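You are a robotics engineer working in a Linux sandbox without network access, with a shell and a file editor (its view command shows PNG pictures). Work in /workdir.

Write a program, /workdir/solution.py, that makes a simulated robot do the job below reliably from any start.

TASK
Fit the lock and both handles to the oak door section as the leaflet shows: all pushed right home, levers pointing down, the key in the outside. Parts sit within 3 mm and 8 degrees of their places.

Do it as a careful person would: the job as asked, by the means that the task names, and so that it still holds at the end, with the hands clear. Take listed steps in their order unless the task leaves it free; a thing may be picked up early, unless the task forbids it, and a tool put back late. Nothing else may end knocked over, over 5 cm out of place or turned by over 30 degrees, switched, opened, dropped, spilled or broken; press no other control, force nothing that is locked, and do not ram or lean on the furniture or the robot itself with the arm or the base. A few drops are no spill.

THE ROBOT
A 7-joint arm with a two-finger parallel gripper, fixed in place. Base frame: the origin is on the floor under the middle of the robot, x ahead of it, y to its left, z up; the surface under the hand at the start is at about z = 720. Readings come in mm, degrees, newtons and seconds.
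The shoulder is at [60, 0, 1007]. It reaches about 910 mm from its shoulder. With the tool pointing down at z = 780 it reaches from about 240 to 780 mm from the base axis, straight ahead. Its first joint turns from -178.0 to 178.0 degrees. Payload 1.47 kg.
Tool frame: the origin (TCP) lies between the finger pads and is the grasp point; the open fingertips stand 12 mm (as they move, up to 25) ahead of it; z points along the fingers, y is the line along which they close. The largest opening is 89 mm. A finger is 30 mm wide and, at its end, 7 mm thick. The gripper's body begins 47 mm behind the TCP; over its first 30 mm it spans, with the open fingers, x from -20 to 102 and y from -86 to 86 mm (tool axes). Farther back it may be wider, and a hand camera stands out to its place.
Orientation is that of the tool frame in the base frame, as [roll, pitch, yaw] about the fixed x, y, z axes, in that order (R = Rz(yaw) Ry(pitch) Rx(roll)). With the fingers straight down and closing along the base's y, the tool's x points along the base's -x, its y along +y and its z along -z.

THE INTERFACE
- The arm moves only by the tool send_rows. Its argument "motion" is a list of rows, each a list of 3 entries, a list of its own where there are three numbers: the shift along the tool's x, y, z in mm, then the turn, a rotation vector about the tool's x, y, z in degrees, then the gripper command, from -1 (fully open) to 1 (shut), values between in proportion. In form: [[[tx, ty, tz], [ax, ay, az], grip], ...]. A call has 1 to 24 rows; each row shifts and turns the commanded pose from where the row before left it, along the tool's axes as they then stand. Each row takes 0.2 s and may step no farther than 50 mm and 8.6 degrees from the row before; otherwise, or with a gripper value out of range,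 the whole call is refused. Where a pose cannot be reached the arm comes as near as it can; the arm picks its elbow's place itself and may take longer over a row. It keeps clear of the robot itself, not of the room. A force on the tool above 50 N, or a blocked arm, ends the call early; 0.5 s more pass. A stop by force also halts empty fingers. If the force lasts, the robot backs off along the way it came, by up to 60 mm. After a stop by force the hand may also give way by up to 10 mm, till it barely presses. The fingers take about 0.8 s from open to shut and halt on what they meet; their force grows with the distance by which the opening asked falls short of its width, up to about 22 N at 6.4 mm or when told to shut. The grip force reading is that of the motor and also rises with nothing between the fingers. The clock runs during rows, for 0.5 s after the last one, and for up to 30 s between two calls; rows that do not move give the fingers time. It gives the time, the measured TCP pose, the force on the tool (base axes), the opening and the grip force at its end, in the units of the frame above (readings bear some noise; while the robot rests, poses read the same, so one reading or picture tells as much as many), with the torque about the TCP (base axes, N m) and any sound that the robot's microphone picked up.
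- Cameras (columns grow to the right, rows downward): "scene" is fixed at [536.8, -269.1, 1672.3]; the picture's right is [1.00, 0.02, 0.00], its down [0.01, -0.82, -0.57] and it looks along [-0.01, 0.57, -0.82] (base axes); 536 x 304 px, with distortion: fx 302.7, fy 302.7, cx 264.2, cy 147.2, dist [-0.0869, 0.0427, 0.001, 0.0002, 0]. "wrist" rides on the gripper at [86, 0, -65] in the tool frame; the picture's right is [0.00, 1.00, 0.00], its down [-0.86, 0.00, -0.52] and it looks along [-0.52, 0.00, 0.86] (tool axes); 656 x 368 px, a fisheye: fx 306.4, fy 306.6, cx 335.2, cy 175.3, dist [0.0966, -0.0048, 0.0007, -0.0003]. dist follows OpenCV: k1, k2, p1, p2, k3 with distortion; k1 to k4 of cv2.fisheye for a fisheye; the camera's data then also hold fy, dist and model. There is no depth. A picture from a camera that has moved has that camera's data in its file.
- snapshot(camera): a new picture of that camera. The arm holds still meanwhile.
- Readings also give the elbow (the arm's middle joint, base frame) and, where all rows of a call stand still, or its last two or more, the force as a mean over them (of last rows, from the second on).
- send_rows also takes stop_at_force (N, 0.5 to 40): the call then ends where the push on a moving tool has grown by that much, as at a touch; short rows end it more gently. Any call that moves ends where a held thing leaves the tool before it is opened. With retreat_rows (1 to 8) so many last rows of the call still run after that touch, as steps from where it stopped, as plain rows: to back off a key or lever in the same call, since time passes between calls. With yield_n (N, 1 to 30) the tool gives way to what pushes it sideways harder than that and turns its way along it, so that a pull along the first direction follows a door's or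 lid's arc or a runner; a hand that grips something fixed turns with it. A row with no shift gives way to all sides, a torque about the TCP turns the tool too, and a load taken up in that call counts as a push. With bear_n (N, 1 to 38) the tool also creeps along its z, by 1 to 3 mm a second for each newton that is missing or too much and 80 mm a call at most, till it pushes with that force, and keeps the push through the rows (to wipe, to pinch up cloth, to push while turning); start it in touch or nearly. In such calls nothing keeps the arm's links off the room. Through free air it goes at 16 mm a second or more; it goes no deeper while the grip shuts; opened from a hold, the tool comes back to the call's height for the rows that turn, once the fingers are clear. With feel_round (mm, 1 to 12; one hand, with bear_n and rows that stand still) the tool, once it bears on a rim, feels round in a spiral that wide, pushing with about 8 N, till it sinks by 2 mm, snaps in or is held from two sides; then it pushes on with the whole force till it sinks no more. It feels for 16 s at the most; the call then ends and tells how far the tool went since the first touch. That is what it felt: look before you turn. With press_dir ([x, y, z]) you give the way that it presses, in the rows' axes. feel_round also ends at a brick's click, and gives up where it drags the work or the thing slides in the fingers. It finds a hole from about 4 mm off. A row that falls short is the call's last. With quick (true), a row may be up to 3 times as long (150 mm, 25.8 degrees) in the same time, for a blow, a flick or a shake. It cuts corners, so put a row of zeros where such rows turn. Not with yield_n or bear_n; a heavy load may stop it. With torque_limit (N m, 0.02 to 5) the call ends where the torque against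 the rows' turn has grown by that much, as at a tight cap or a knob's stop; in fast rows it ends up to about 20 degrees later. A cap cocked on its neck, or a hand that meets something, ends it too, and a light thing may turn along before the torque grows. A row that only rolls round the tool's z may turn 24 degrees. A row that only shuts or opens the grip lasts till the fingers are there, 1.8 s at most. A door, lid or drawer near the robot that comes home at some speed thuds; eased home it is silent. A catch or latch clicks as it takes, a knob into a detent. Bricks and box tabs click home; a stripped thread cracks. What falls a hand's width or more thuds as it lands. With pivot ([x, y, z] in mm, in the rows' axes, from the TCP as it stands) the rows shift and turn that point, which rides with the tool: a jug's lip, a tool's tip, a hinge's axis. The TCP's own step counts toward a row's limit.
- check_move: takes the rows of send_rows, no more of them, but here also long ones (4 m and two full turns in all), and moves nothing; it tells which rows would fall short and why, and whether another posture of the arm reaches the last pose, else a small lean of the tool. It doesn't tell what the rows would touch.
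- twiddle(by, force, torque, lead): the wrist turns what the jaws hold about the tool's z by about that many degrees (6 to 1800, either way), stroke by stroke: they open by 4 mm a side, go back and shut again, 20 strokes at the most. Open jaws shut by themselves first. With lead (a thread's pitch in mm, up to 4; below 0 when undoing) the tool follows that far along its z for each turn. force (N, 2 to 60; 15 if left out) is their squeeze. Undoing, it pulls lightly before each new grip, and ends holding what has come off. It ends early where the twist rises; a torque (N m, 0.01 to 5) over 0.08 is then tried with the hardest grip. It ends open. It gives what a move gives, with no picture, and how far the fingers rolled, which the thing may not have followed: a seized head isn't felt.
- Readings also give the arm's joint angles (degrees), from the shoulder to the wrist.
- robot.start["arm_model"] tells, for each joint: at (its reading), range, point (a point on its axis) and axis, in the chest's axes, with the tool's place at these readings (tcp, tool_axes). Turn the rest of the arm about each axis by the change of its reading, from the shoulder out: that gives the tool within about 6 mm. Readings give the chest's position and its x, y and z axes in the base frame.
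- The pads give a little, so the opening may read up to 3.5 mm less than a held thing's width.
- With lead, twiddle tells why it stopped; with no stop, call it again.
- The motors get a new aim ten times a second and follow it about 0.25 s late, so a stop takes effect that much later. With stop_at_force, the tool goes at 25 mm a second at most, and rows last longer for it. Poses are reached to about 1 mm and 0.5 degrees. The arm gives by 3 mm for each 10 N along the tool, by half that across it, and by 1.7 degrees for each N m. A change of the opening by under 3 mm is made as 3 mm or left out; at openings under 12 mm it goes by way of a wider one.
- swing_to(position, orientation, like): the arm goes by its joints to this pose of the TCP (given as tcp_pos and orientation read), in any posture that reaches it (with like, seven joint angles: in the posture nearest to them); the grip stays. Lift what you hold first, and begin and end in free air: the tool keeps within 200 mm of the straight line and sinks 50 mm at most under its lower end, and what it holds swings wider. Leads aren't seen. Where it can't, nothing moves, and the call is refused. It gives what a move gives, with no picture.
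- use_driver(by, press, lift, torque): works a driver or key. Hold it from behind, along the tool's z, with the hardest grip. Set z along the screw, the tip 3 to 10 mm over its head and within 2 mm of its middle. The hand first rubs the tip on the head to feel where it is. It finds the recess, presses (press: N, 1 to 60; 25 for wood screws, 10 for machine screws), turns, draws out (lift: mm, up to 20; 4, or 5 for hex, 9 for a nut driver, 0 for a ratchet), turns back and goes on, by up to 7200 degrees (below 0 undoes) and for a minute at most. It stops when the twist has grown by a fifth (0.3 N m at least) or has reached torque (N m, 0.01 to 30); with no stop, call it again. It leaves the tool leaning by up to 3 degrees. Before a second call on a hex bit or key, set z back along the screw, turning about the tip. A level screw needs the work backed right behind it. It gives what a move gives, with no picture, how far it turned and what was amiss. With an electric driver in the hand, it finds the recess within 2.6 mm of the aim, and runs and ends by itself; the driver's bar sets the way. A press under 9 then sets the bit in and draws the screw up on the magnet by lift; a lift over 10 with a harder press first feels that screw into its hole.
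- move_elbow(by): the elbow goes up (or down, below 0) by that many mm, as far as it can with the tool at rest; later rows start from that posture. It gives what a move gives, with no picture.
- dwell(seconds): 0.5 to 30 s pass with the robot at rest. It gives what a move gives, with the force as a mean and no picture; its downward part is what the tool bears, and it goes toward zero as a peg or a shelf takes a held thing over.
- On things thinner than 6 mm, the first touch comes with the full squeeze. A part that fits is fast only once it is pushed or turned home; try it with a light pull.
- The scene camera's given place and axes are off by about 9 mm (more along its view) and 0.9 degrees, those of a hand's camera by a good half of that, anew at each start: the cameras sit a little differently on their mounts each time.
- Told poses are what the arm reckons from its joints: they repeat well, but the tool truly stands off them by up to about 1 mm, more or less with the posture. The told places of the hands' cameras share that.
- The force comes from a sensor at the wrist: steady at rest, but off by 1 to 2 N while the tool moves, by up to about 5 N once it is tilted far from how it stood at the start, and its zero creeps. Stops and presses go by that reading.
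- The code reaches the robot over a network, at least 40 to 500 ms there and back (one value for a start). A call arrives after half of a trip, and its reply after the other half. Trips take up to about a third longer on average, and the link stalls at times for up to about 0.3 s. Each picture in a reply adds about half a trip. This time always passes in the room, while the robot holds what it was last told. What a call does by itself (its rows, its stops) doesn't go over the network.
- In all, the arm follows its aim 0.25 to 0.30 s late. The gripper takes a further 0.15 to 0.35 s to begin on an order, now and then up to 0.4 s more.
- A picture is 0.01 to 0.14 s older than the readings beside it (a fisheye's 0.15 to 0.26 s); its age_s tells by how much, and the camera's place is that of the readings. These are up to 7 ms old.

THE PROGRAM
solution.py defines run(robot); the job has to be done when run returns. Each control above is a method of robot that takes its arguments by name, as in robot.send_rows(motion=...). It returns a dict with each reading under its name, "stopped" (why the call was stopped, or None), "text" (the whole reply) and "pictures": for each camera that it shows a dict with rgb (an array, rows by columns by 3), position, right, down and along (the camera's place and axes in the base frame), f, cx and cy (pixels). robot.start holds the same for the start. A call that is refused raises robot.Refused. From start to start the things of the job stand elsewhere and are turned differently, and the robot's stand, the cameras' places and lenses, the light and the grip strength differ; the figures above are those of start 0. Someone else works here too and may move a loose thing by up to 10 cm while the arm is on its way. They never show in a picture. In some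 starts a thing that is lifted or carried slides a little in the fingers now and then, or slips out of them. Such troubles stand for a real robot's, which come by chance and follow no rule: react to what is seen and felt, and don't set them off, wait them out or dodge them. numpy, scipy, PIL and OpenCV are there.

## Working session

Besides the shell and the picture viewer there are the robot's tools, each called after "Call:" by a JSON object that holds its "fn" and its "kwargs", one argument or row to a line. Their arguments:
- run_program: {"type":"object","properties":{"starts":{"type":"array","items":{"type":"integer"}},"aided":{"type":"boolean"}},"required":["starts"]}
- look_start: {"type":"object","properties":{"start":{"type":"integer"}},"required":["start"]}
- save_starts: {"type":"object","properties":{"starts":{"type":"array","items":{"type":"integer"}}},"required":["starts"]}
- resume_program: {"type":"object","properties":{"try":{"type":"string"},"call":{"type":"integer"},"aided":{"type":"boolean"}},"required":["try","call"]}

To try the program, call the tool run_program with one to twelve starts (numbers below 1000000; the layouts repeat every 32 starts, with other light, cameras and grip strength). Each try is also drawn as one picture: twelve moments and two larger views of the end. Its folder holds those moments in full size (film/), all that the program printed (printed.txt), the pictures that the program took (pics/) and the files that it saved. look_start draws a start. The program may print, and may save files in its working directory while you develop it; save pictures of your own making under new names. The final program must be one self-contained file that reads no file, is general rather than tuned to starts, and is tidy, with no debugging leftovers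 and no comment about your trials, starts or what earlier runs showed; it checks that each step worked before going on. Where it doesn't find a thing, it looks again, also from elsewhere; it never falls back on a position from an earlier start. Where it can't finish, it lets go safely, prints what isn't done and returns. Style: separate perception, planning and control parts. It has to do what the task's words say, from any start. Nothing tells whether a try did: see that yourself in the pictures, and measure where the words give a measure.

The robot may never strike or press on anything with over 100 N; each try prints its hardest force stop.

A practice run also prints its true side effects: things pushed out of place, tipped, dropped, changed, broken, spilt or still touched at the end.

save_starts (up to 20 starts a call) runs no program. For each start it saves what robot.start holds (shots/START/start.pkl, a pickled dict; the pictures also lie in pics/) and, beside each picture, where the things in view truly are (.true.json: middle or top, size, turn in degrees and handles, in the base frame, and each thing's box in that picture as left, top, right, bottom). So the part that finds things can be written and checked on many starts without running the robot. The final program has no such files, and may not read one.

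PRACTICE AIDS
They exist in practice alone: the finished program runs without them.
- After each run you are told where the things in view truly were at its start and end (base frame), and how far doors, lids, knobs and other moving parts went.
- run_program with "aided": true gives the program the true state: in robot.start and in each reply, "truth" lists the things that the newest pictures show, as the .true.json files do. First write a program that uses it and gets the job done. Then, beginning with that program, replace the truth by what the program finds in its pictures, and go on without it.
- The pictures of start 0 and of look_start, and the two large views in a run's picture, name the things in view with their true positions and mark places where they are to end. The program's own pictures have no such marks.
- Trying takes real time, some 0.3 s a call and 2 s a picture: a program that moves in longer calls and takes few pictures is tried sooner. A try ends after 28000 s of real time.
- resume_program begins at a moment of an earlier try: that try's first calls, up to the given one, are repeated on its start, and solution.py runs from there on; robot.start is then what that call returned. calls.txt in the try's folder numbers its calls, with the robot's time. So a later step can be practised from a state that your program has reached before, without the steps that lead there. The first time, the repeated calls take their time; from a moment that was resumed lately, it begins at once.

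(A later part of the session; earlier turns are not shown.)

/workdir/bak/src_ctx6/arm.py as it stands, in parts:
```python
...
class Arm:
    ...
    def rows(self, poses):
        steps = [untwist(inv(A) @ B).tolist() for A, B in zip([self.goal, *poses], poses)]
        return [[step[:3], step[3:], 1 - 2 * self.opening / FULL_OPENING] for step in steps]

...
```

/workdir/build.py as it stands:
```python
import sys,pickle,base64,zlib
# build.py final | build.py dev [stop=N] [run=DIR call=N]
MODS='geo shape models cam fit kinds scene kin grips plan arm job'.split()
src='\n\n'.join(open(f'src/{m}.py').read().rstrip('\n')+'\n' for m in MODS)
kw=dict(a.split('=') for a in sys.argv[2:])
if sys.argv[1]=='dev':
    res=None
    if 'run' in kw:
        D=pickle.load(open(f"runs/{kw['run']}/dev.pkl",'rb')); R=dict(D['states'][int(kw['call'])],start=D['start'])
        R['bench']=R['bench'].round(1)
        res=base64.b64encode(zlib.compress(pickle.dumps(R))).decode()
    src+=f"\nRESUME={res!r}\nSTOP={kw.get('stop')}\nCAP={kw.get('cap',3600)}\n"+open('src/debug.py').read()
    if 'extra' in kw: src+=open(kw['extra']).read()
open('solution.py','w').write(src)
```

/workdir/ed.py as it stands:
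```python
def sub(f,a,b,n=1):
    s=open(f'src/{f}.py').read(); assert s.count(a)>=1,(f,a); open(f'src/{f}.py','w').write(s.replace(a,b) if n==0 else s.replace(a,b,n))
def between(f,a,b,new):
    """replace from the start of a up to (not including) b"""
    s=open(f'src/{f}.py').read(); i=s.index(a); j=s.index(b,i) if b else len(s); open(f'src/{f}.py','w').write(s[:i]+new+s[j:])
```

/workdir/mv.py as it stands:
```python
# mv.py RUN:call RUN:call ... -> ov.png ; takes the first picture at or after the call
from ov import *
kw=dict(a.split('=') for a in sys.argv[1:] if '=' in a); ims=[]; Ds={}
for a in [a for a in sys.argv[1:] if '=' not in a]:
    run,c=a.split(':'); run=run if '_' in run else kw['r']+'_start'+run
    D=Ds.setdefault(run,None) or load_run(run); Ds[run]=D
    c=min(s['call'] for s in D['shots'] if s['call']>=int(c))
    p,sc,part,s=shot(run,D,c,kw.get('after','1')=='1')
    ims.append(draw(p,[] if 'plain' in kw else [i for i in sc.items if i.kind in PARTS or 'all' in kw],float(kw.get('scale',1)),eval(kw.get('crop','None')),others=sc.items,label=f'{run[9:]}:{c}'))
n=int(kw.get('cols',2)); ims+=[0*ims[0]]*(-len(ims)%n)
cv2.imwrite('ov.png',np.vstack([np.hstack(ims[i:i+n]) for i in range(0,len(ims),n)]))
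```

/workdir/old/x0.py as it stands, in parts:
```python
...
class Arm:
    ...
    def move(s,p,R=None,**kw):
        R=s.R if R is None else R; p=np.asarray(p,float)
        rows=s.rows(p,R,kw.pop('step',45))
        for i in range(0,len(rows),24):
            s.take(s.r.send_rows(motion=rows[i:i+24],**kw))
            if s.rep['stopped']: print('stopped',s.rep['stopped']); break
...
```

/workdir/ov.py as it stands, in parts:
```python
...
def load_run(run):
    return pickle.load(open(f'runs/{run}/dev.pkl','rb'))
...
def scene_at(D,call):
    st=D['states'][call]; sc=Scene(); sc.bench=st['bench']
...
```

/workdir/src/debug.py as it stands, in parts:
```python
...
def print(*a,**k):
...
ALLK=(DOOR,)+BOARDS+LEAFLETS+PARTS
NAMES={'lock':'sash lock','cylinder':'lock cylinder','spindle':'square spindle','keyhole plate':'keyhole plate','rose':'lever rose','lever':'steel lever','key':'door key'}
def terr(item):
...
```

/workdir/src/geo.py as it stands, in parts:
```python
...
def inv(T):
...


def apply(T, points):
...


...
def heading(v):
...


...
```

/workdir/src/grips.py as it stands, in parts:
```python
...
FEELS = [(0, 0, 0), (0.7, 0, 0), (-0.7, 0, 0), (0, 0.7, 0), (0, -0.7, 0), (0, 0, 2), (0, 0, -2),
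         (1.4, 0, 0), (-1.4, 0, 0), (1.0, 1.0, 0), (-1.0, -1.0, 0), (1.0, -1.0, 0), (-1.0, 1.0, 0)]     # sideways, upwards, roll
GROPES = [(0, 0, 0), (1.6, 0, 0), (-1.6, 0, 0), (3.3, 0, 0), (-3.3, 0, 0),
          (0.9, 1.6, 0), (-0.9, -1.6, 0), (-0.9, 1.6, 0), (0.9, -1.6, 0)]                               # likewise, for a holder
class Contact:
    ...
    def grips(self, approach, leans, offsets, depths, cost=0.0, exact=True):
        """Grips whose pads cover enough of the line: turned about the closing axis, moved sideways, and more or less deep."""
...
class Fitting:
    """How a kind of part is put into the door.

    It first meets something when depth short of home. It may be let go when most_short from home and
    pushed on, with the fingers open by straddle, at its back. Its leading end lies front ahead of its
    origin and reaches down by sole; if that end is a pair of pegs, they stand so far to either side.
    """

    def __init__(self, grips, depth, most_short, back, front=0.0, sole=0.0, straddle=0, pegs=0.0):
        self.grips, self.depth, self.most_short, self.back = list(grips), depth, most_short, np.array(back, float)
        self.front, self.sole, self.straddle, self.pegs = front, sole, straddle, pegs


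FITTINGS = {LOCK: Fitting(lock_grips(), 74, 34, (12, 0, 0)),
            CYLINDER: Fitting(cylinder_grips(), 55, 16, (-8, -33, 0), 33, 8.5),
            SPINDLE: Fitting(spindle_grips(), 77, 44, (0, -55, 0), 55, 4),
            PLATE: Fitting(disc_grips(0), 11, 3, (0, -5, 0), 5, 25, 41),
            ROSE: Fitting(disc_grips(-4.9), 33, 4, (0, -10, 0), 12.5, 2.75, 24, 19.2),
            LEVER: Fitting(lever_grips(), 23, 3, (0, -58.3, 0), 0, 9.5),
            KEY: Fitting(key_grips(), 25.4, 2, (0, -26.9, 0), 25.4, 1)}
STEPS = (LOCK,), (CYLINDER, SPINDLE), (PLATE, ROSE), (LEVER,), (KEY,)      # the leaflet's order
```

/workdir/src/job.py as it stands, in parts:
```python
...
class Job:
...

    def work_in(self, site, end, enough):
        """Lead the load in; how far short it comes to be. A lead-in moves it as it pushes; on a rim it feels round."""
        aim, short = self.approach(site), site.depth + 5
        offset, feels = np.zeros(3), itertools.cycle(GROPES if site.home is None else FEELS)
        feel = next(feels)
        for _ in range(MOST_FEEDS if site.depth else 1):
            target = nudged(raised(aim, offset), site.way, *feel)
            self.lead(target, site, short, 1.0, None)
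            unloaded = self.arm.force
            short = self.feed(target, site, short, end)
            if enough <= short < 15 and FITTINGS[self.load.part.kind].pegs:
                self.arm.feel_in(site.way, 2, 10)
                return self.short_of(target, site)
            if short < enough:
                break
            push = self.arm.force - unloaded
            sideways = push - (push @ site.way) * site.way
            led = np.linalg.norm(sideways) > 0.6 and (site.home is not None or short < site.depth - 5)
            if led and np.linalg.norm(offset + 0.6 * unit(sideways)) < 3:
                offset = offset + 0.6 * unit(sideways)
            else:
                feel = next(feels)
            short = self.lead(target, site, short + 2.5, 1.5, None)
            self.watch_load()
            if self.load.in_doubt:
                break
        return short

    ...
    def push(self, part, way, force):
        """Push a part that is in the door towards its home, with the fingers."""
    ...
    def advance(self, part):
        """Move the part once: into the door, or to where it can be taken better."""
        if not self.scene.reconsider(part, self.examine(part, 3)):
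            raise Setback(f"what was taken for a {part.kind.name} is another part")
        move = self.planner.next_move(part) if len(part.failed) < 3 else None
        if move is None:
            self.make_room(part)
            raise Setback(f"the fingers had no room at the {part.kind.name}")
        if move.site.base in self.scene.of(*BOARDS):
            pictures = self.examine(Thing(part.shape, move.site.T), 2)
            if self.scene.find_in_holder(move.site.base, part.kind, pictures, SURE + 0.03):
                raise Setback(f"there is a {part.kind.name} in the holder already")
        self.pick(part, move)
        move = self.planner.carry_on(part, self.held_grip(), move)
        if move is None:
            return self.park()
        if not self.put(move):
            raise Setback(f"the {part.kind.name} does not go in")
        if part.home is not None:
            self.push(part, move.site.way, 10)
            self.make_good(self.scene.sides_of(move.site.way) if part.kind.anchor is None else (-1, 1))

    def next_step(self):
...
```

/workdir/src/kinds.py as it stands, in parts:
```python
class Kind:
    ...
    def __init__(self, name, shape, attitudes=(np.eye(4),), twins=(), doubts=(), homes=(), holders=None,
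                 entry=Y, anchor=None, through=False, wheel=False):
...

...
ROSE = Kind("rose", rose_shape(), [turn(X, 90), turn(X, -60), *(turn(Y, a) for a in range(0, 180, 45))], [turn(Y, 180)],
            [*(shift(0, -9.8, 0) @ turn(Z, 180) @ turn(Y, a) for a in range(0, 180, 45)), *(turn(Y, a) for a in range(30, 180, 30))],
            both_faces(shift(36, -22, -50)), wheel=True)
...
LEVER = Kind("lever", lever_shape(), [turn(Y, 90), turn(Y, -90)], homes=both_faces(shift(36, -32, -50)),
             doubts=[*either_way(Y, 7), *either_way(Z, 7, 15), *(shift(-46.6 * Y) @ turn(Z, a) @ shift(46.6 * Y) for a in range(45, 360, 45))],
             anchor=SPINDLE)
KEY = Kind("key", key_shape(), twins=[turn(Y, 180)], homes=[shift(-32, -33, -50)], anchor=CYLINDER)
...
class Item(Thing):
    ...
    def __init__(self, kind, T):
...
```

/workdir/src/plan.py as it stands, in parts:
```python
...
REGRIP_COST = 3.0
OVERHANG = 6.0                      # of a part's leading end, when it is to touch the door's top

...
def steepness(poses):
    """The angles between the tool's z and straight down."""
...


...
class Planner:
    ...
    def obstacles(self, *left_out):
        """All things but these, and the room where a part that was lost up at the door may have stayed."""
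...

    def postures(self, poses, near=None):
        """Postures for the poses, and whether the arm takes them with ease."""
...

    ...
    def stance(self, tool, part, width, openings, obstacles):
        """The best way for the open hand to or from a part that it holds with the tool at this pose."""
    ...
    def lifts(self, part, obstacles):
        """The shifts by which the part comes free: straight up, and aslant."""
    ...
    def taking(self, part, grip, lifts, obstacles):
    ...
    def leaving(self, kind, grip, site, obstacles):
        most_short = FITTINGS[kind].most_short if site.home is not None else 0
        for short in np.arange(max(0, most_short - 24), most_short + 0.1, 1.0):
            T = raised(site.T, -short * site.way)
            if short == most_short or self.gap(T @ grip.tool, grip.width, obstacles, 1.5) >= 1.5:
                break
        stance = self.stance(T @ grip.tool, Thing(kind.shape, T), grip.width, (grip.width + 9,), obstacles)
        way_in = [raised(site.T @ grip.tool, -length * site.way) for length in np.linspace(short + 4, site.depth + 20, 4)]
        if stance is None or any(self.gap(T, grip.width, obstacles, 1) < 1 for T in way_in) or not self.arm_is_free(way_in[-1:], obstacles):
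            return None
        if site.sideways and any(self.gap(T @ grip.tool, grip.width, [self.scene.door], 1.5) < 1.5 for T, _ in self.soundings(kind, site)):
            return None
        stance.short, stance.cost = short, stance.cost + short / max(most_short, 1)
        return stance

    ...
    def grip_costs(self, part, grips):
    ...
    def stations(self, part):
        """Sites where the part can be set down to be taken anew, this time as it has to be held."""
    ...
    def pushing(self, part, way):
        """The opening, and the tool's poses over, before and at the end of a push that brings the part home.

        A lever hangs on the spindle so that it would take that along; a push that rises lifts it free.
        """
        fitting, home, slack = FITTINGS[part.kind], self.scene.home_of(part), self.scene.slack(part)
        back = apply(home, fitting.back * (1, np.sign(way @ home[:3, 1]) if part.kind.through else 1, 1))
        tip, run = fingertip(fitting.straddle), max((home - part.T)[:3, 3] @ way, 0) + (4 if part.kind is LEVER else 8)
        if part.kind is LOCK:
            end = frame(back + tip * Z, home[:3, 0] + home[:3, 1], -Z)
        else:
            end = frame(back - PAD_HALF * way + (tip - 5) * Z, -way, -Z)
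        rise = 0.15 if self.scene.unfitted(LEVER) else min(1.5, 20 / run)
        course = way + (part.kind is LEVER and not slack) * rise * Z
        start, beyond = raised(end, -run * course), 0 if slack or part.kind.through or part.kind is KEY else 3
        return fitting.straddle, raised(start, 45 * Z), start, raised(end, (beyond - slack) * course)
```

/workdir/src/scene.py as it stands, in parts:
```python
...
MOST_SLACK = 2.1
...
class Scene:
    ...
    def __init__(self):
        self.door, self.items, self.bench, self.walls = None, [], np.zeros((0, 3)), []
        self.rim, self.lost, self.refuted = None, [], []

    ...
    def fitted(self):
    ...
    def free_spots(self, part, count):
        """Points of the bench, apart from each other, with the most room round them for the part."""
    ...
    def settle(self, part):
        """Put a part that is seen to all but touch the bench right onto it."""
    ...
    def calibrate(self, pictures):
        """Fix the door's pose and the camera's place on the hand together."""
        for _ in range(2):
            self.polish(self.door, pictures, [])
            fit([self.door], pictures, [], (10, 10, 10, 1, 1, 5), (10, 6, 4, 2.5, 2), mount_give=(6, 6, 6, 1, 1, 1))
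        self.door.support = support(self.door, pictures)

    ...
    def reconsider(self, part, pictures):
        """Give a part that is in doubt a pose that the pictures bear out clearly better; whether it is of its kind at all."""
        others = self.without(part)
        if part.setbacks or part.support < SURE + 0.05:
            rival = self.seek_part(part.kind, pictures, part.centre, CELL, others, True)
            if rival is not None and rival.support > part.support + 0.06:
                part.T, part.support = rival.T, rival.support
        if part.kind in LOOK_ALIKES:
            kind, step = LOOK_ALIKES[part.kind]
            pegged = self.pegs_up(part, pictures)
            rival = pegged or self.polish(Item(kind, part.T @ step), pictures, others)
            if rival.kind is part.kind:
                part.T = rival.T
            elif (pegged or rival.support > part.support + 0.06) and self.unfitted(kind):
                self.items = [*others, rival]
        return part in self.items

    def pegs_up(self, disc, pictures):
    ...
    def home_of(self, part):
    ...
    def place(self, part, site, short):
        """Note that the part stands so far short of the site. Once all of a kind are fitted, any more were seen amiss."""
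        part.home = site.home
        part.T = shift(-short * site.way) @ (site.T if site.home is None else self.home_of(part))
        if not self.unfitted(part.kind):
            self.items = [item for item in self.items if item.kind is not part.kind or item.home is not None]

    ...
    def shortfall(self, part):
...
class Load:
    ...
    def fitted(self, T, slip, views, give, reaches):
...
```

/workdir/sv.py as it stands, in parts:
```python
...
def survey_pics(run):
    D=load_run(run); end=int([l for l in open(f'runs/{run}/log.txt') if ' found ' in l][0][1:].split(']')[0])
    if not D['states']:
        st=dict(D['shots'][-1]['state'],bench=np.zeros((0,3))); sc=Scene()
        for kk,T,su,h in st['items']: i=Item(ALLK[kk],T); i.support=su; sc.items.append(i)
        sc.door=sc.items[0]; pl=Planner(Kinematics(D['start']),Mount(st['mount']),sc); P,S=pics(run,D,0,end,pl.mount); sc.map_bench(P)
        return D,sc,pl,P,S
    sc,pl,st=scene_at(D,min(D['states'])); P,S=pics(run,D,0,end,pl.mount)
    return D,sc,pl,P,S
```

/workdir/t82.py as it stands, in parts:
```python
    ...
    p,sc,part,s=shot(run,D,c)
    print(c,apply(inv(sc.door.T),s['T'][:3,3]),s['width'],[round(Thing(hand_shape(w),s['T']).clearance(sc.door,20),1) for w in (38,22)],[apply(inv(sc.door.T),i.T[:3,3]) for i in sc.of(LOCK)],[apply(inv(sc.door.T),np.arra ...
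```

```bash
cd /workdir && grep -E '^\[(6[2-9][0-9]|70[0-9]|73[0-9]|77[0-9]|8[5-9][0-9]|9[0-9][0-9])\]' runs/049_start21/log.txt | grep -E 'held|reg|==|plan|found|SETB|stop' | cut -c1-170 | head -70; python3 mv.py r=049 21:687 21:694 21:696 21:700 21:737 21:779 cols=2 scale=1
```

```text
[622]  plan st[-193.  226.  123.] c14.2 take 5/-168 0.5 leave 100/-26 0.0 sh0 2s
[643]  held 0.33 w19.3 [-0.2  0.   0.2 -0.2 -0.2  0.1] err [ 0.1  1.  -0.3]  
[645]  held 0.39 w19.3 [-0.1  0.1 -0.  -0.1 -0.1  0.1] err [0.2 0.9 0.6]  
[645]  plan NONE 0s
[646]  held 0.39 w19.3 [-0.1  0.1  0.  -0.  -0.1 -0. ] err [0.3 1.  0.6]  
[665]   reg [ 0.4 -0.3 -0.1]
[665]   reg [-0.1  0.7 -0.5]
[665]   reg [0.7 0.4 0.7]
[665]   reg [ 0.4 -0.9  0.2]
[665] == lever at [-90. 148.  14.] clock 1159 cpu 172 wall 1982
[672]  plan st[-188.  215.  124.] c10.0 take 4/98 0.3 leave 90/33 0.2 sh0 2s
[687]  held 0.31 w18.8 [ 0.5  0.9 -0.1 -0.6 -0.1 -0.4] err [-0.6  0.2  0.5]  
[689]  held 0.31 w18.8 [-1.5 -0.2 -0.3  0.1 -0.4  0.9] err [-0.1  0.2  0.9]  
[694]  held 0.45 w18.5 [-3.3 -0.1  0.4  0.5 -2.3  4.5] err [-1.5  1.6  0.5] SLID 
[694]   reg [-0.3  0.7 -0. ]
[696]  held 0.41 w18.5 [ 0.   0.   0.   0.1 -0.  -0.1] err [-1.4  2.7  0.3]  
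[696]   reg [-0.   0.6 -0.2]
[700]  held 0.43 w18.5 [-0.   0.  -0.  -0.   0.   0.1] err [-1.7  1.6 -0.1]  
[704]  held 0.43 w18.5 [ 0. -0.  0.  0.  0. -0.] err [-1.7  2.3 -0.3]  
[708]  held 0.42 w18.5 [-0.1  0.  -0.  -0.1  0.1  0.1] err [-2.1  2.3 -0.1]  
[732]  held 0.44 w18.5 [-0.  -0.   0.  -0.   0.1  0.1] err [-1.6  2.1  0.7]  
[735]  held 0.41 w18.5 [-0.  0.  0.  0. -0.  0.] err [-1.   1.7  0.1]  
[735]   reg [-0.3  0.8 -0.1]
[737]  held 0.43 w18.5 [-0.  0.  0.  0. -0. -0.] err [-1.4  2.5  0.2]  
[737]   reg [-0.2  1.  -0. ]
[773]  held 0.43 w18.5 [-0.  -0.   0.  -0.   0.1  0.1] err [-1.1  2.4  0.3]  
[774] SETBACK the lever does not go in
[775]  held 0.43 w18.5 [ 0.   0.   0.   0.  -0.1 -0.2] err [-1.1  2.5 -0.3]  
[777]  held 0.42 w18.5 [-0.   0.   0.  -0.  -0.1 -0.1] err [-1.9  1.6  0.2]  
[777]   reg [-0.3  1.1 -0.5]
[779]  held 0.41 w18.5 [-0.   0.   0.  -0.  -0.  -0.1] err [-1.5  1.6  0.5]  
[779]   reg [-0.3  0.7 -0.2]
[852]  held 0.42 w18.5 [-0.  0. -0. -0.  0.  0.] err [-1.4  2.1  0.1]  
[856]  held 0.41 w18.5 [-0. -0. -0.  0. -0. -0.] err [-1.8  2.   0.6]  
[858]    stop: row 21: the held thing left the tool; the commanded pose is now the measured one F [0.8 0.2 0.2] ['heard: thud, thud']
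[863] SETBACK the lever slipped from the fingers
[863] == search ['lever'] ['lever']
[868]  found  23s
[868] == search [] ['lever']
[895]  found lever 0.46 [148. 208.  14.] up[-1.  -0.  -0.1] e1 121s
[895]   reg [ 0.4  0.5 -0.4]
[895]   reg [-0.   0.9  0.3]
[895]   reg [0.1 0.3 0. ]
[895]   reg [ 0.1 -0.9 -0.3]
[895] == lever at [148. 208.  14.] clock 1517 cpu 336 wall 2574
[902]  plan st[-147. -282.  123.] c8.8 take 37/-105 1.0 leave 59/-156 0.8 sh0 3s
[923]  held 0.41 w18.5 [-0.   0.1 -0.5 -0.   0.1  0.2] err [-0.7 -0.4  0.8]  
[925]  held 0.35 w18.5 [ 0.   0.1 -0.3  0.   0.   0.1] err [-0.4 -0.2  0.6]  
[929]  held 0.44 w18.5 [-0.1 -0.  -0.1 -0.1  0.   0. ] err [ 0.9  0.4 -0.1]  
[929]   reg [-0.4 -0.3 -0.1]
[931]  held 0.44 w18.5 [-0.1  0.  -0.1 -0.  -0.   0.1] err [ 0.5  0.9 -0.6]  
[931]   reg [-0.4  0.1  0.1]
[939] == search [] ['lever']
[966]  found  14s
[966]   reg [ 0.3  0.2 -0.2]
[966]   reg [ 0.  -0.2 -0.9]
[966]   reg [0.5 0.6 0.6]
[966]   reg [ 0.3 -0.9  0.1]
[966] == lever at [-140. -254.   72.] clock 1682 cpu 367 wall 2756
[973]  plan HOME0 c0.0 take 0/125 0.0 leave 0/-74 0.0 sh0 1s
[984]  held 0.36 w18.8 [-0.2 -0.3  0.1  0.   0.  -0.1] err [0.3 0.4 0.6]  
[986]  held 0.47 w18.8 [-0.1 -0.1  0.1 -0.1  0.1 -0. ] err [0.4 0.6 0.8]  
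[990]  held 0.48 w18.8 [-0.   0.1 -4.1 -0.8 -0.2  0. ] err [-1.  -0.9  1.3] SLID 
```

View /workdir/ov.png

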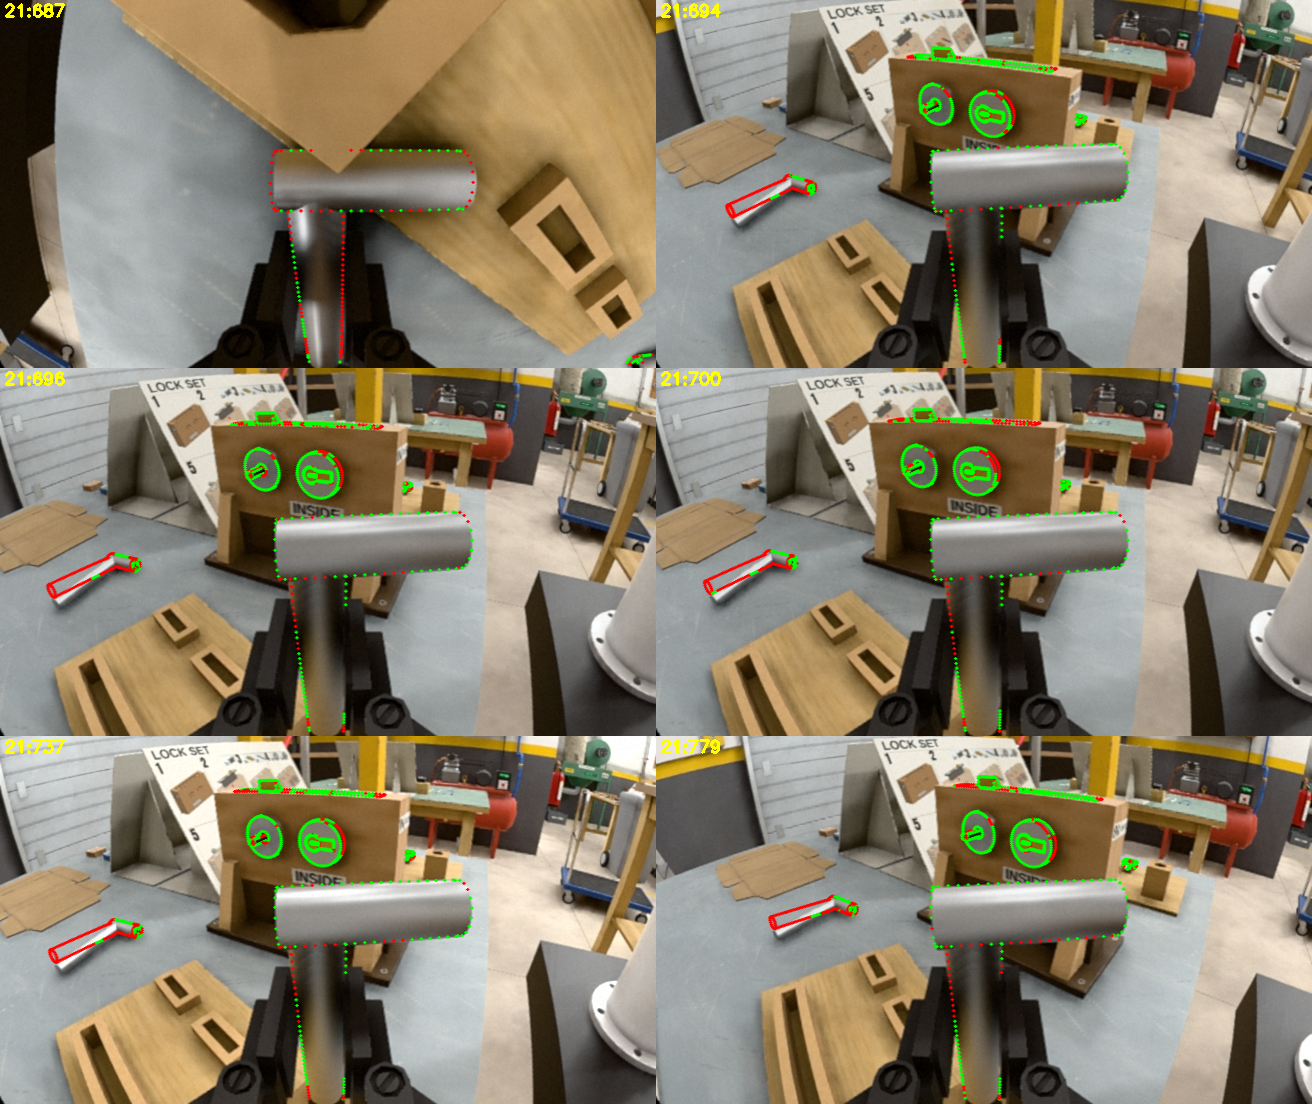

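```bash
cd /workdir && cat > t86.py <<'E'
from t68 import *
run,c=sys.argv[1],int(sys.argv[2])
D=load_run(run); sc,pl,st=scene_at(D,c)
s=[s for s in D['shots'] if s['call']>c][3]['state']
for i,(kk,T,su,h) in zip(sc.items,s['items']):
    if ALLK[kk] is i.kind: i.T=T
part=[p for p in sc.items if p.kind is ROSE and p.home is None][0]
print(part.centre, part.T[2,:3], heading(part.T[:3,0]))
obs=pl.obstacles(part); lifts=pl.lifts(part,obs); grips=pl.grips(part); costs=pl.grip_costs(part,grips)
ks=np.nonzero(np.isfinite(costs))[0]; ok=pl.postures([part.T@grips[k].tool for k in ks])[1]
res=collections.defaultdict(list)
for k,o in zip(ks,ok):
    g=grips[k]; tool=part.T@g.tool
    res[(round(float(steepness(tool))),g.width,g.exact)].append('T' if o and pl.taking(part,g,lifts,obs) else 'o' if o else '-')
for k,v in sorted(res.items()): print(k,''.join(v))
print([ (apply(inv(sc.foot),s.T[:3,3]).round()) for s in pl.stations(part)[::120]], len(pl.stations(part)))
print('free',[apply(inv(sc.foot),x).round() for x in sc.free_spots(part,5)])
E
python3 t86.py 049_start29 628; python3 t86.py 049_start29 731; python3 mv.py r=049 29:634 29:737 cols=2 scale=1 all=1
```

```text
[497.62 176.76 730.38] [0. 1. 0.] 89.50316038835503
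[461.61 136.75 730.95] [0.01 1.   0.01] 150.89965285217173
(1, 49.4, False) TTTTTTToToToToToToTTTTTTT-T-TTTTTTTTTToToToToToToTTTTTTT-T-TTTTT
(14, 49.4, np.False_) ToToTo--oToToT--
(14, 49.4, np.True_) ToToToTooToToToT
(15, 49.4, np.False_) TTTTT---T---TT--TTTT---T---T--TT
(15, 49.4, np.True_) TTTTTT--T---TT--TTTT--TT---T--TT
(16, 49.4, np.False_) ooooToTToooooTTT
(16, 49.4, np.True_) TTooooToTToooooT
(23, 49.4, np.False_) oooooooooooooooo
(23, 49.4, np.True_) oooooooooooooooo
(24, 49.4, np.False_) TTooT---T---TT--ooTT---T---T--TT
(24, 49.4, np.True_) TTooTT--T---TT--ooTT--TT---T--TT
(25, 49.4, np.False_) oToTTTTTToToTTTT
(25, 49.4, np.True_) TToToTTTTTToToTT
(29, 49.4, np.False_) oooooooooooooooo
(29, 49.4, np.True_) oooooooooooooooo
(30, 49.4, np.False_) TTooo---T---TTooooTT---o---TooTT
(30, 49.4, np.True_) oToooT--o---TT--ooTo--To---o--TT
(31, 49.4, np.False_) ooooTooToooooTTo
(31, 49.4, np.True_) ToooooTToTooooTT
(35, 49.4, np.False_) oooooooooooooooo
(35, 49.4, np.True_) oooooooooooooooo
(36, 49.4, np.False_) ooooo-ooo-ooTToooooooo-ooo-oooTT
(36, 49.4, np.True_) ooooooooo---TTTooooooooo---ooTTT
(37, 49.4, np.False_) oooooooooooooooo
(37, 49.4, np.True_) oooooooTooooooTo
[array([ -71., -121.,   25.]), array([ 19., 119.,  25.]), array([-121.,  369.,   24.])] 360
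free [array([ -70., -120.,    0.]), array([ 20., 120.,  -0.]), array([-120.,  370.,   -0.]), array([-90., 120.,  -0.]), array([  50., -120.,    0.])]Traceback (most recent call last):
  File "/workdir/t86.py", line 10, in <module>
    ks=np.nonzero(np.isfinite(costs))[0]; ok=pl.postures([part.T@grips[k].tool for k in ks])[1]
                                             ~~~~~~~~~~~^^^^^^^^^^^^^^^^^^^^^^^^^^^^^^^^^^^^
  File "<string>", line 1587, in postures
  File "<string>", line 1322, in inverse
    return umr_maximum(a, axis, None, out, keepdims, initial, where)
ValueError: zero-size array to reduction operation maximum which has no identity
```

View /workdir/ov.png

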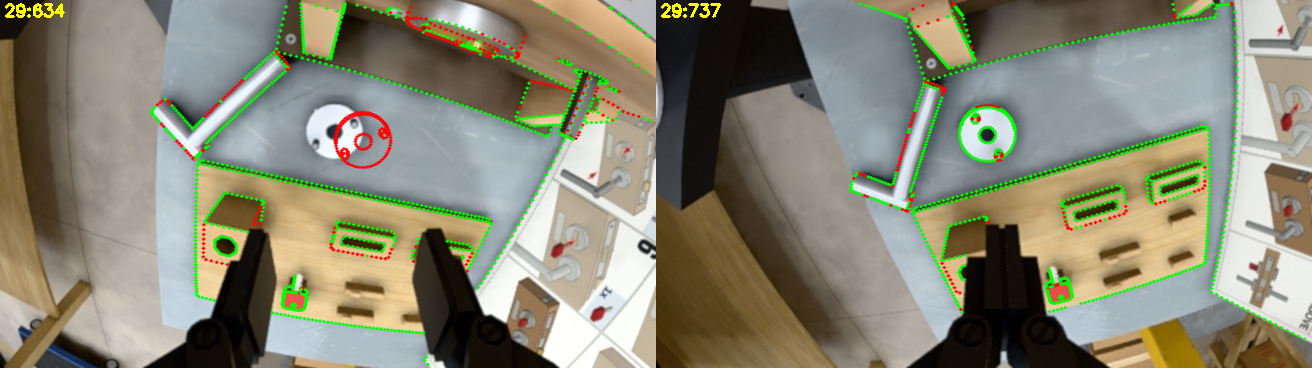

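```bash
cd /workdir && cat fin.py; cat > t87.py <<'E'
# spindle / lever axial truth through the lever steps
from ov import *
import glob
for run in sorted(sum([glob.glob(f'runs/{a}*') for a in sys.argv[1:]],[])):
    run=run[5:]; D=load_run(run)
    L=[l for l in open(f'runs/{run}/log.txt') if '== lever' in l]
    if not L: continue
    c0=int(L[0][1:L[0].index(']')])
    door=D['shots'][-1]['state']['items'][0][1]; out=[]; last=None
    lock=[x['centre'] for s in D['shots'] for x in s['truth'] if x['name']=='sash lock'][-1]
    for s in D['shots']:
        if s['call']<c0-12: continue
        y=lambda x:(np.array(x['centre'])-lock)@door[:3,1]
        sp=[round(y(x),1) for x in s['truth'] if x['name']=='square spindle']
        n=sum(ALLK[k] is LEVER and h is not None for k,T,su,h in s['state']['items'])
        if sp and (sp,n)!=last: out.append(f"{s['call']}/{n}:{sp[0]}"); last=(sp,n)
    lv=sorted([round(y(x),1) for x in s['truth'] if x['name']=='steel lever'] for s in D['shots'][-3:])[-1]
    print(run,' '.join(out[-7:]),'levers',lv)
E
python3 t87.py 047 048 049
```

```text
# last true pose of each part against its home, in the door frame
from ov import *
for d in sorted(glob.glob(f'runs/{sys.argv[1]}_start*')):
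    D=pickle.load(open(d+'/dev.pkl','rb')); S=[s for s in D['shots'] if s['state']['items']]
    if not S: continue
    door=S[-1]['state']['items'][0][1]; last={}
    for s in S:
        for t in s['truth']:
            for kind in PARTS:
                if NAMES[kind.name]==t['name']:
                    for k,h in enumerate(kind.homes):
                        e=apply(inv(door),t['centre'])-apply(h,kind.shape.centre)
                        if np.linalg.norm(e)<25: last[kind.name[:4]+str(k)]=(e,t['tilt'],s['call'])
    print(d[5:],' '.join(f"{n}:{np.linalg.norm(e):.1f}"+(f"[{e[0]:.1f},{e[1]:.1f},{e[2]:.1f}|t{t}]" if np.linalg.norm(e)>2 or 3<t<177 else '') for n,(e,t,c) in last.items()))
047_start13 602/0:-0.9 945/1:0.1 levers [np.float64(217.7), np.float64(-57.9)]
047_start15 760/0:-0.7 874/1:-0.7 944/2:-0.7 levers [np.float64(-60.9), np.float64(60.0)]
047_start22 877/0:0.7 1062/1:1.4 1157/2:0.7 levers [np.float64(60.1), np.float64(-60.8)]
047_start23 677/0:-0.7 835/1:2.8 844/1:2.1 861/1:0.7 880/1:-0.7 945/2:-0.7 levers [np.float64(60.8), np.float64(-62.3)]
047_start24 527/0:-0.0 734/1:0.7 868/2:0.7 levers [np.float64(59.3)]
047_start25 509/0:0.0 673/1:0.0 786/2:0.0 levers [np.float64(-61.0), np.float64(60.0)]
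047_start27 506/0:-0.7 668/1:0.0 761/2:-6.4 792/2:-4.2 807/2:-4.9 levers [np.float64(61.5), np.float64(-61.5)]
047_start28 496/0:1.4 677/1:2.1 788/2:0.7 levers [np.float64(60.0), np.float64(-60.9)]
047_start29 805/0:-0.7 1220/1:7.8 1247/1:-0.7 1266/1:-0.0 levers [np.float64(554.8), np.float64(-58.0)]
047_start30 623/0:-0.7 741/1:-0.0 813/2:-2.1 838/2:-0.7 levers [np.float64(-60.8), np.float64(61.5)]
048_start1 536/0:-0.0 612/1:0.7 734/2:-0.0 levers [np.float64(-61.6), np.float64(59.3)]
048_start10 579/0:0.7 831/1:0.7 959/2:0.7 levers [np.float64(60.7), np.float64(-59.5)]
048_start11 535/0:-0.0 716/1:-0.0 919/2:-0.0 levers [np.float64(59.9), np.float64(-61.1)]
048_start13 469/0:1.0 541/1:1.0 663/2:1.0 levers [np.float64(-61.0), np.float64(60.0)]
048_start2 567/0:-0.0 779/1:9.2 807/1:0.7 1054/2:0.7 levers [np.float64(-60.2), np.float64(60.7)]
048_start26 519/0:-0.0 645/1:-0.0 764/2:-0.0 levers [np.float64(-60.9), np.float64(60.1)]
048_start29 1015/0:-0.0 1209/1:0.7 levers [np.float64(110.3), np.float64(-57.3)]
048_start3 987/1:4.0 1013/1:-3.0 1055/1:-2.0 1121/2:-3.0 1151/2:2.0 1168/2:-1.0 1185/2:0.0 levers [np.float64(61.0), np.float64(-62.0)]
048_start31 907/0:0.7 979/1:0.7 1053/2:0.7 levers [np.float64(60.8), np.float64(-60.1)]
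048_start4 532/0:-0.0 646/1:3.5 675/1:-0.0 776/2:-0.7 levers [np.float64(59.3), np.float64(-60.9)]
048_start6 545/0:0.7 661/1:0.7 739/2:0.7 750/2:-0.0 levers [np.float64(-61.6), np.float64(60.1)]
049_start0 497/0:-0.7 632/1:-0.7 641/1:0.0 775/2:0.0 levers [np.float64(-60.8), np.float64(59.4)]
049_start12 501/0:-0.7 666/1:-0.7 742/2:-0.7 levers [np.float64(60.9), np.float64(-61.5)]
049_start14 484/0:-0.0 645/1:1.0 714/2:1.0 723/2:-0.0 levers [np.float64(-61.0), np.float64(60.0)]
049_start16 490/0:-0.1 642/1:-0.1 711/2:-0.1 levers [np.float64(59.9), np.float64(-61.1)]
049_start17 704/0:0.8 870/1:0.8 944/2:0.0 955/2:-0.7 1017/2:0.0 levers [np.float64(-61.4), np.float64(60.2)]
049_start18 543/0:0.0 699/1:1.0 768/2:1.0 778/2:0.0 levers [np.float64(60.1), np.float64(-60.9)]
049_start19 600/0:-0.1 711/1:1.4 829/2:0.7 levers [np.float64(60.7), np.float64(-60.3)]
049_start20 478/0:-0.0 655/1:2.1 664/1:1.4 683/1:2.1 700/1:-0.0 875/2:-0.7 levers [np.float64(60.0), np.float64(-61.6)]
049_start21 604/0:-0.0 1025/1:-0.0 1153/2:-0.0 levers [np.float64(-61.1), np.float64(59.9)]
049_start27 481/0:-0.0 648/1:-0.0 723/2:-0.0 levers [np.float64(-60.9), np.float64(60.0)]
049_start29 918/0:-0.7 1134/1:-0.0 1217/2:-0.0 1227/2:-0.7 levers [np.float64(-60.9), np.float64(60.0)]
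049_start5 683/0:-0.7 795/1:0.0 915/2:-0.7 levers [np.float64(-60.8), np.float64(60.1)]
```

```bash
cd /workdir && cat > t88.py <<'E'
from ov import *
run=sys.argv[1]; D=load_run(run); a,b=int(sys.argv[2]),int(sys.argv[3])
door=D['shots'][-1]['state']['items'][0][1]; rows=[]; last=None
lock=[x['centre'] for s in D['shots'] for x in s['truth'] if x['name']=='sash lock'][-1]
y=lambda x:round(float((np.array(x['centre'])-lock)@door[:3,1]),1)
for s in D['shots']:
    if a<=s['call']<=b:
        t=([y(x) for x in s['truth'] if x['name']=='square spindle'],sorted(y(x) for x in s['truth'] if x['name']=='steel lever' and abs(y(x))<100))
        if t!=last: rows.append((s['call'],f"[{s['call']}] TRUTH spindle {t[0]} levers {t[1]}")); last=t
for l in open(f'runs/{run}/log.txt'):
    if l[0]=='[' and a<=(c:=int(l[1:l.index(']')]))<=b and any(w in l for w in('==','lead','press','push','inspect','SETB','touch','aim','SLID')):
        import re
        rows.append((c,re.sub(r'(lock|cylind|keyhol|key|rose)[01] \S+ \S+ ','',l.rstrip())[:170]))
for c,l in sorted(rows,key=lambda r:r[0]): print(l)
E
python3 t88.py 047_start27 690 870; python3 t88.py 048_start3 1060 1200
```

```text
[690] TRUTH spindle [0.0] levers [-58.0]
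[710] TRUTH spindle [0.0] levers [-58.0, 47.4]
[721]   touch 0.6 4.10
[725] TRUTH spindle [0.0] levers [-58.0]
[725]   aim [0.1 0.3 0.2] [ 0.2  0.1 -0. ]
[727] TRUTH spindle [0.0] levers [-58.0, 89.8]
[727]  held 0.33 w18.7 [-0.3 -4.5  2.4 -2.  -0.   0. ] err [0.6 6.9 4.5] SLID
[727]   aim [-0.   0.  -0.1] [ 0.1  0.1 -0.1]
[730] TRUTH spindle [0.0] levers [-58.0, 40.3]
[736]   touch 0.6 2.10
[740] TRUTH spindle [0.0] levers [-58.0]
[740]   aim [0.1 0.1 1.8] [ 0.1  0.1 -0.1]
[742] TRUTH spindle [0.0] levers [-58.0, 85.5]
[742]   aim [-0.   0.3  1.9] [ 0.1  0.1 -0. ]
[745]   lead 0.0 -> 4.0 F [-0.4  1.8 -0.8] off [-0.   0.3  1.9]
[748]   press 10 moved [-0.3  0.   0.3] left [ 0.3 -7.  -0.6]
[753]   touch 1.5 1.90
[757]  push lever 10
[761] TRUTH spindle [-6.4] levers [-66.5, 60.1]
[767]   press 10 moved [ 0.5 -9.4 18.3] left [ 0.1 -2.2 -1.5]
[771] TRUTH spindle [-6.4] levers [-66.5, 59.4]
[777]  inspect 4 lever0 0.46 -7.0(-5.0) lever1 0.49 -0.6(1.5) PROUD ['lever'] LOST [] 4s
[777]  push lever 10
[788]   press 10 moved [-1.9 10.8 23.9] left [ 1.6  3.  -2.2]
[792] TRUTH spindle [-4.2] levers [-60.1, 62.2]
[798]  inspect 4 lever0 0.51 -0.2(1.3) lever1 0.47 -3.6(-1.4) PROUD ['lever'] LOST [] 5s
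[798]  push lever 10
[803]   press 10 moved [-0.5 -5.6  0.1] left [0.4 0.2 0.1]
[807] TRUTH spindle [-4.9] levers [-60.8, 61.5]
[813]  inspect 4 lever0 0.50 -1.0(0.6) lever1 0.46 -2.8(-0.7) PROUD ['lever'] LOST [] 4s
[813]  push lever 10
[818]   press 10 moved [ 0.4 -4.9  0. ] left [ 0.1  0.1 -0.5]
[828]  inspect 4 lever0 0.50 -1.0(0.6) lever1 0.48 -2.9(-0.7) PROUD ['lever'] LOST [] 5s
[828]  push lever 16
[833]   press 16 moved [ 0.6 -5.3  1. ] left [-0.2  0.3 -0.6]
[843]  inspect 4 lever0 0.51 -1.1(0.6) lever1 0.48 -2.9(-0.7) PROUD ['lever'] LOST [] 5s
[843]  push lever 25
[848]   press 25 moved [ 0.  -4.8  0.1] left [-0.4  0.3 -0.6]
[852] TRUTH spindle [-4.9] levers [-61.5, 61.5]
[858]  inspect 4 lever0 0.50 -1.4(-0.1) lever1 0.47 -2.3(-0.7) PROUD [] LOST [] 5s
[858] == key at [ -92. -294.   27.] clock 1533 cpu 265 wall 2456
[1061] TRUTH spindle [-2.0] levers [-64.0]
[1061]  inspect 4 spindl0 0.47 -2.9(-1.4) lever0 0.55 -7.2(-4.5) PROUD ['spindle', 'lever'] LOST [] 3s
[1061] == lever at [-113. -275.   72.] clock 2509 cpu 539 wall 3425
[1088] TRUTH spindle [-2.0] levers [-64.0, 47.0]
[1097]   touch 0.6 3.00
[1101] TRUTH spindle [-2.0] levers [-64.0]
[1101]   aim [-1.1 -0.1  0.9] [0.1 0.1 0.1]
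[1103] TRUTH spindle [-2.0] levers [-64.0, 90.0]
[1103]   aim [-0.1 -0.4  0.9] [0.1 0.1 0. ]
[1106]   lead 0.0 -> 0.8 F [-0.6  2.6 -1.8] off [-0.1 -0.4  0.9]
[1109]   press 10 moved [-0.  -0.1 -0.8] left [ 0.  -3.7  0.6]
[1113]   touch 1.5 1.10
[1117]  push lever 10
[1121] TRUTH spindle [-3.0] levers [-67.0, 60.0]
[1127]   press 10 moved [-1.4 -3.9 12.5] left [ 1.3 -3.2 -1.8]
[1137]  inspect 4 lever0 0.58 -7.3(-5.3) lever1 0.55 -0.4(0.6) PROUD ['lever'] LOST [] 3s
[1137]  push lever 10
[1147]   press 10 moved [-1.3 12.5 23.7] left [ 1.   2.3 -2.6]
[1151] TRUTH spindle [2.0] levers [-60.0, 65.0]
[1157]  inspect 4 lever0 0.58 -0.1(1.7) lever1 0.54 -5.1(-4.4) PROUD ['lever'] LOST [] 3s
[1157]  push lever 10
[1164]   press 10 moved [-0.8 -9.4 19.4] left [ 1.1 -3.  -1.4]
[1168] TRUTH spindle [-1.0] levers [-63.0, 60.0]
[1174]  inspect 4 lever0 0.59 -3.0(-1.3) lever1 0.54 -0.2(0.6) PROUD ['lever'] LOST [] 3s
[1174]  push lever 10
[1181]   press 10 moved [0.2 4.7 0.1] left [-0.5  0.3 -0.1]
[1185] TRUTH spindle [0.0] levers [-62.0, 61.0]
[1191]  inspect 4 lever0 0.59 -2.3(-0.3) lever1 0.55 -0.9(-0.4) PROUD ['lever'] LOST [] 3s
[1191]  push lever 16
[1198]   press 16 moved [-0.   5.   0.2] left [-0.  -0.4 -0.2]
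```

```bash
cd /workdir && cat > p11.py <<'E'
from ed import *
# how short a part is let go
sub('grips','''    It first meets something when depth short of home. It may be let go when most_short from home and
    pushed on,''','''    It first meets something when depth short of home. It is let go from least_short to most_short from home, and
    pushed on,''')
sub('grips','''    def __init__(self, grips, depth, most_short, back, front=0.0, sole=0.0, straddle=0, pegs=0.0):
        self.grips, self.depth, self.most_short, self.back = list(grips), depth, most_short, np.array(back, float)
''','''    def __init__(self, grips, depth, shorts, back, front=0.0, sole=0.0, straddle=0, pegs=0.0):
        self.grips, self.depth, (self.least_short, self.most_short), self.back = list(grips), depth, shorts, np.array(back, float)
''')
for a,b in (('74, 34,','74, (10, 34),'),('55, 16,','55, (0, 16),'),('77, 44,','77, (20, 44),'),('11, 3,','11, (0, 3),'),('33, 4,','33, (0, 4),'),('23, 3,','23, (0, 3),'),('25.4, 2,','25.4, (9, 11),')):
    sub('grips',a,b)
sub('plan','''        most_short = FITTINGS[kind].most_short if site.home is not None else 0
        for short in np.arange(max(0, most_short - 24), most_short + 0.1, 1.0):''','''        least_short, most_short = (FITTINGS[kind].least_short, FITTINGS[kind].most_short) if site.home is not None else (0, 0)
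        for short in np.arange(least_short, most_short + 0.1, 1.0):''')
sub('plan','''        stance.short, stance.cost = short, stance.cost + short / max(most_short, 1)''','''        stance.short, stance.cost = short, stance.cost + short / max(most_short, 1)''')
sub('plan','''OVERHANG = 6.0 ''','''KEY_STAGE = 6.0                     # the cylinder may go along by so much and still bear its plate
OVERHANG = 6.0 ''')
sub('plan','''        A lever hangs on the spindle so that it would take that along; a push that rises lifts it free.
        """
        fitting, home, slack = FITTINGS[part.kind], self.scene.home_of(part), self.scene.slack(part)
''','''        A lever hangs on the spindle so that it takes that along; if it is to slide farther on, a push that rises lifts it free.
        The key, which may bind in the cylinder, goes by stages.
        """
        fitting, home = FITTINGS[part.kind], self.scene.home_of(part)
        slack = max(0, self.scene.shortfall(part) - KEY_STAGE) if part.kind is KEY else self.scene.slack(part)
''')
sub('plan','''(part.kind is LEVER and not slack) * rise * Z''','''(part.kind is LEVER and not slack and part not in self.scene.fully_on) * rise * Z''')
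sub('scene','''        self.rim, self.lost, self.refuted = None, [], []''','''        self.rim, self.lost, self.refuted, self.fully_on = None, [], [], []''')
sub('scene','''        part.home = site.home
        part.T = shift''','''        if part.kind is LEVER:
            self.fully_on = [item for item in self.fitted() if item.kind is LEVER and self.shortfall(item) < MOST_SLACK]
        part.home = site.home
        part.T = shift''')
sub('scene','''                self.items = [*others, rival]
        return part in self.items''','''                self.items = [*others, rival]
        self.settle(part)
        return part in self.items''')
sub('job','''        if part.home is not None:
            self.push(part, move.site.way, 10)
''','''        if part.home is not None:
            if part.kind is not KEY:
                self.push(part, move.site.way, 10)
''')
sub('job','''    def work_in(self, site, end, enough):
        """Lead the load in; how far short it comes to be. A lead-in moves it as it pushes; on a rim it feels round."""''','''    def work_in(self, site, end, enough, attempt):
        """Lead the load in; how far short it comes to be. A lead-in moves it as it pushes; on a rim it feels round."""''')
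sub('job','''itertools.cycle(GROPES if site.home is None else FEELS)''','''itertools.cycle(np.multiply(GROPES, 1 + 0.8 * attempt) if site.home is None else FEELS)''')
sub('job','''        for _ in range(2):
            short = self.work_in(site, 15, 17) if first_lever else self.work_in(site, end, enough)''','''        for attempt in range(2):
            short = self.work_in(site, 15, 17, attempt) if first_lever else self.work_in(site, end, enough, attempt)''')
E
python3 p11.py && python3 build.py dev cap=4200 && python3 t76.py 049_start12:757:key 049_start0:790:key 049_start29:1233:key; grep -n "most_short" src/*.py
```

```text
049_start12:757:key cost 1.2 site 0 door open 40.8 away [ 0. -0.  1.] lift [ 0.  0. 45.] steep 0.0 0.0 1s
  route in 1
  route on 1 1s
049_start0:790:key cost 1.2 site 0 door open 40.8 away [ 0. -0.  1.] lift [ 0.  0. 45.] steep 0.0 0.0 1s
  route in 1
  route on 1 1s
049_start29:1233:key NONE
src/grips.py:134:    It first meets something when depth short of home. It is let go from least_short to most_short from home, and
src/grips.py:140:        self.grips, self.depth, (self.least_short, self.most_short), self.back = list(grips), depth, shorts, np.array(back, float)
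src/job.py:301:        end, enough = ((move.leave.short, FITTINGS[part.kind].most_short + 1.5) if site.home is not None else
src/plan.py:295:        least_short, most_short = (FITTINGS[kind].least_short, FITTINGS[kind].most_short) if site.home is not None else (0, 0)
src/plan.py:296:        for short in np.arange(least_short, most_short + 0.1, 1.0):
src/plan.py:298:            if short == most_short or self.gap(T @ grip.tool, grip.width, obstacles, 1.5) >= 1.5:
src/plan.py:306:        stance.short, stance.cost = short, stance.cost + short / max(most_short, 1)
```

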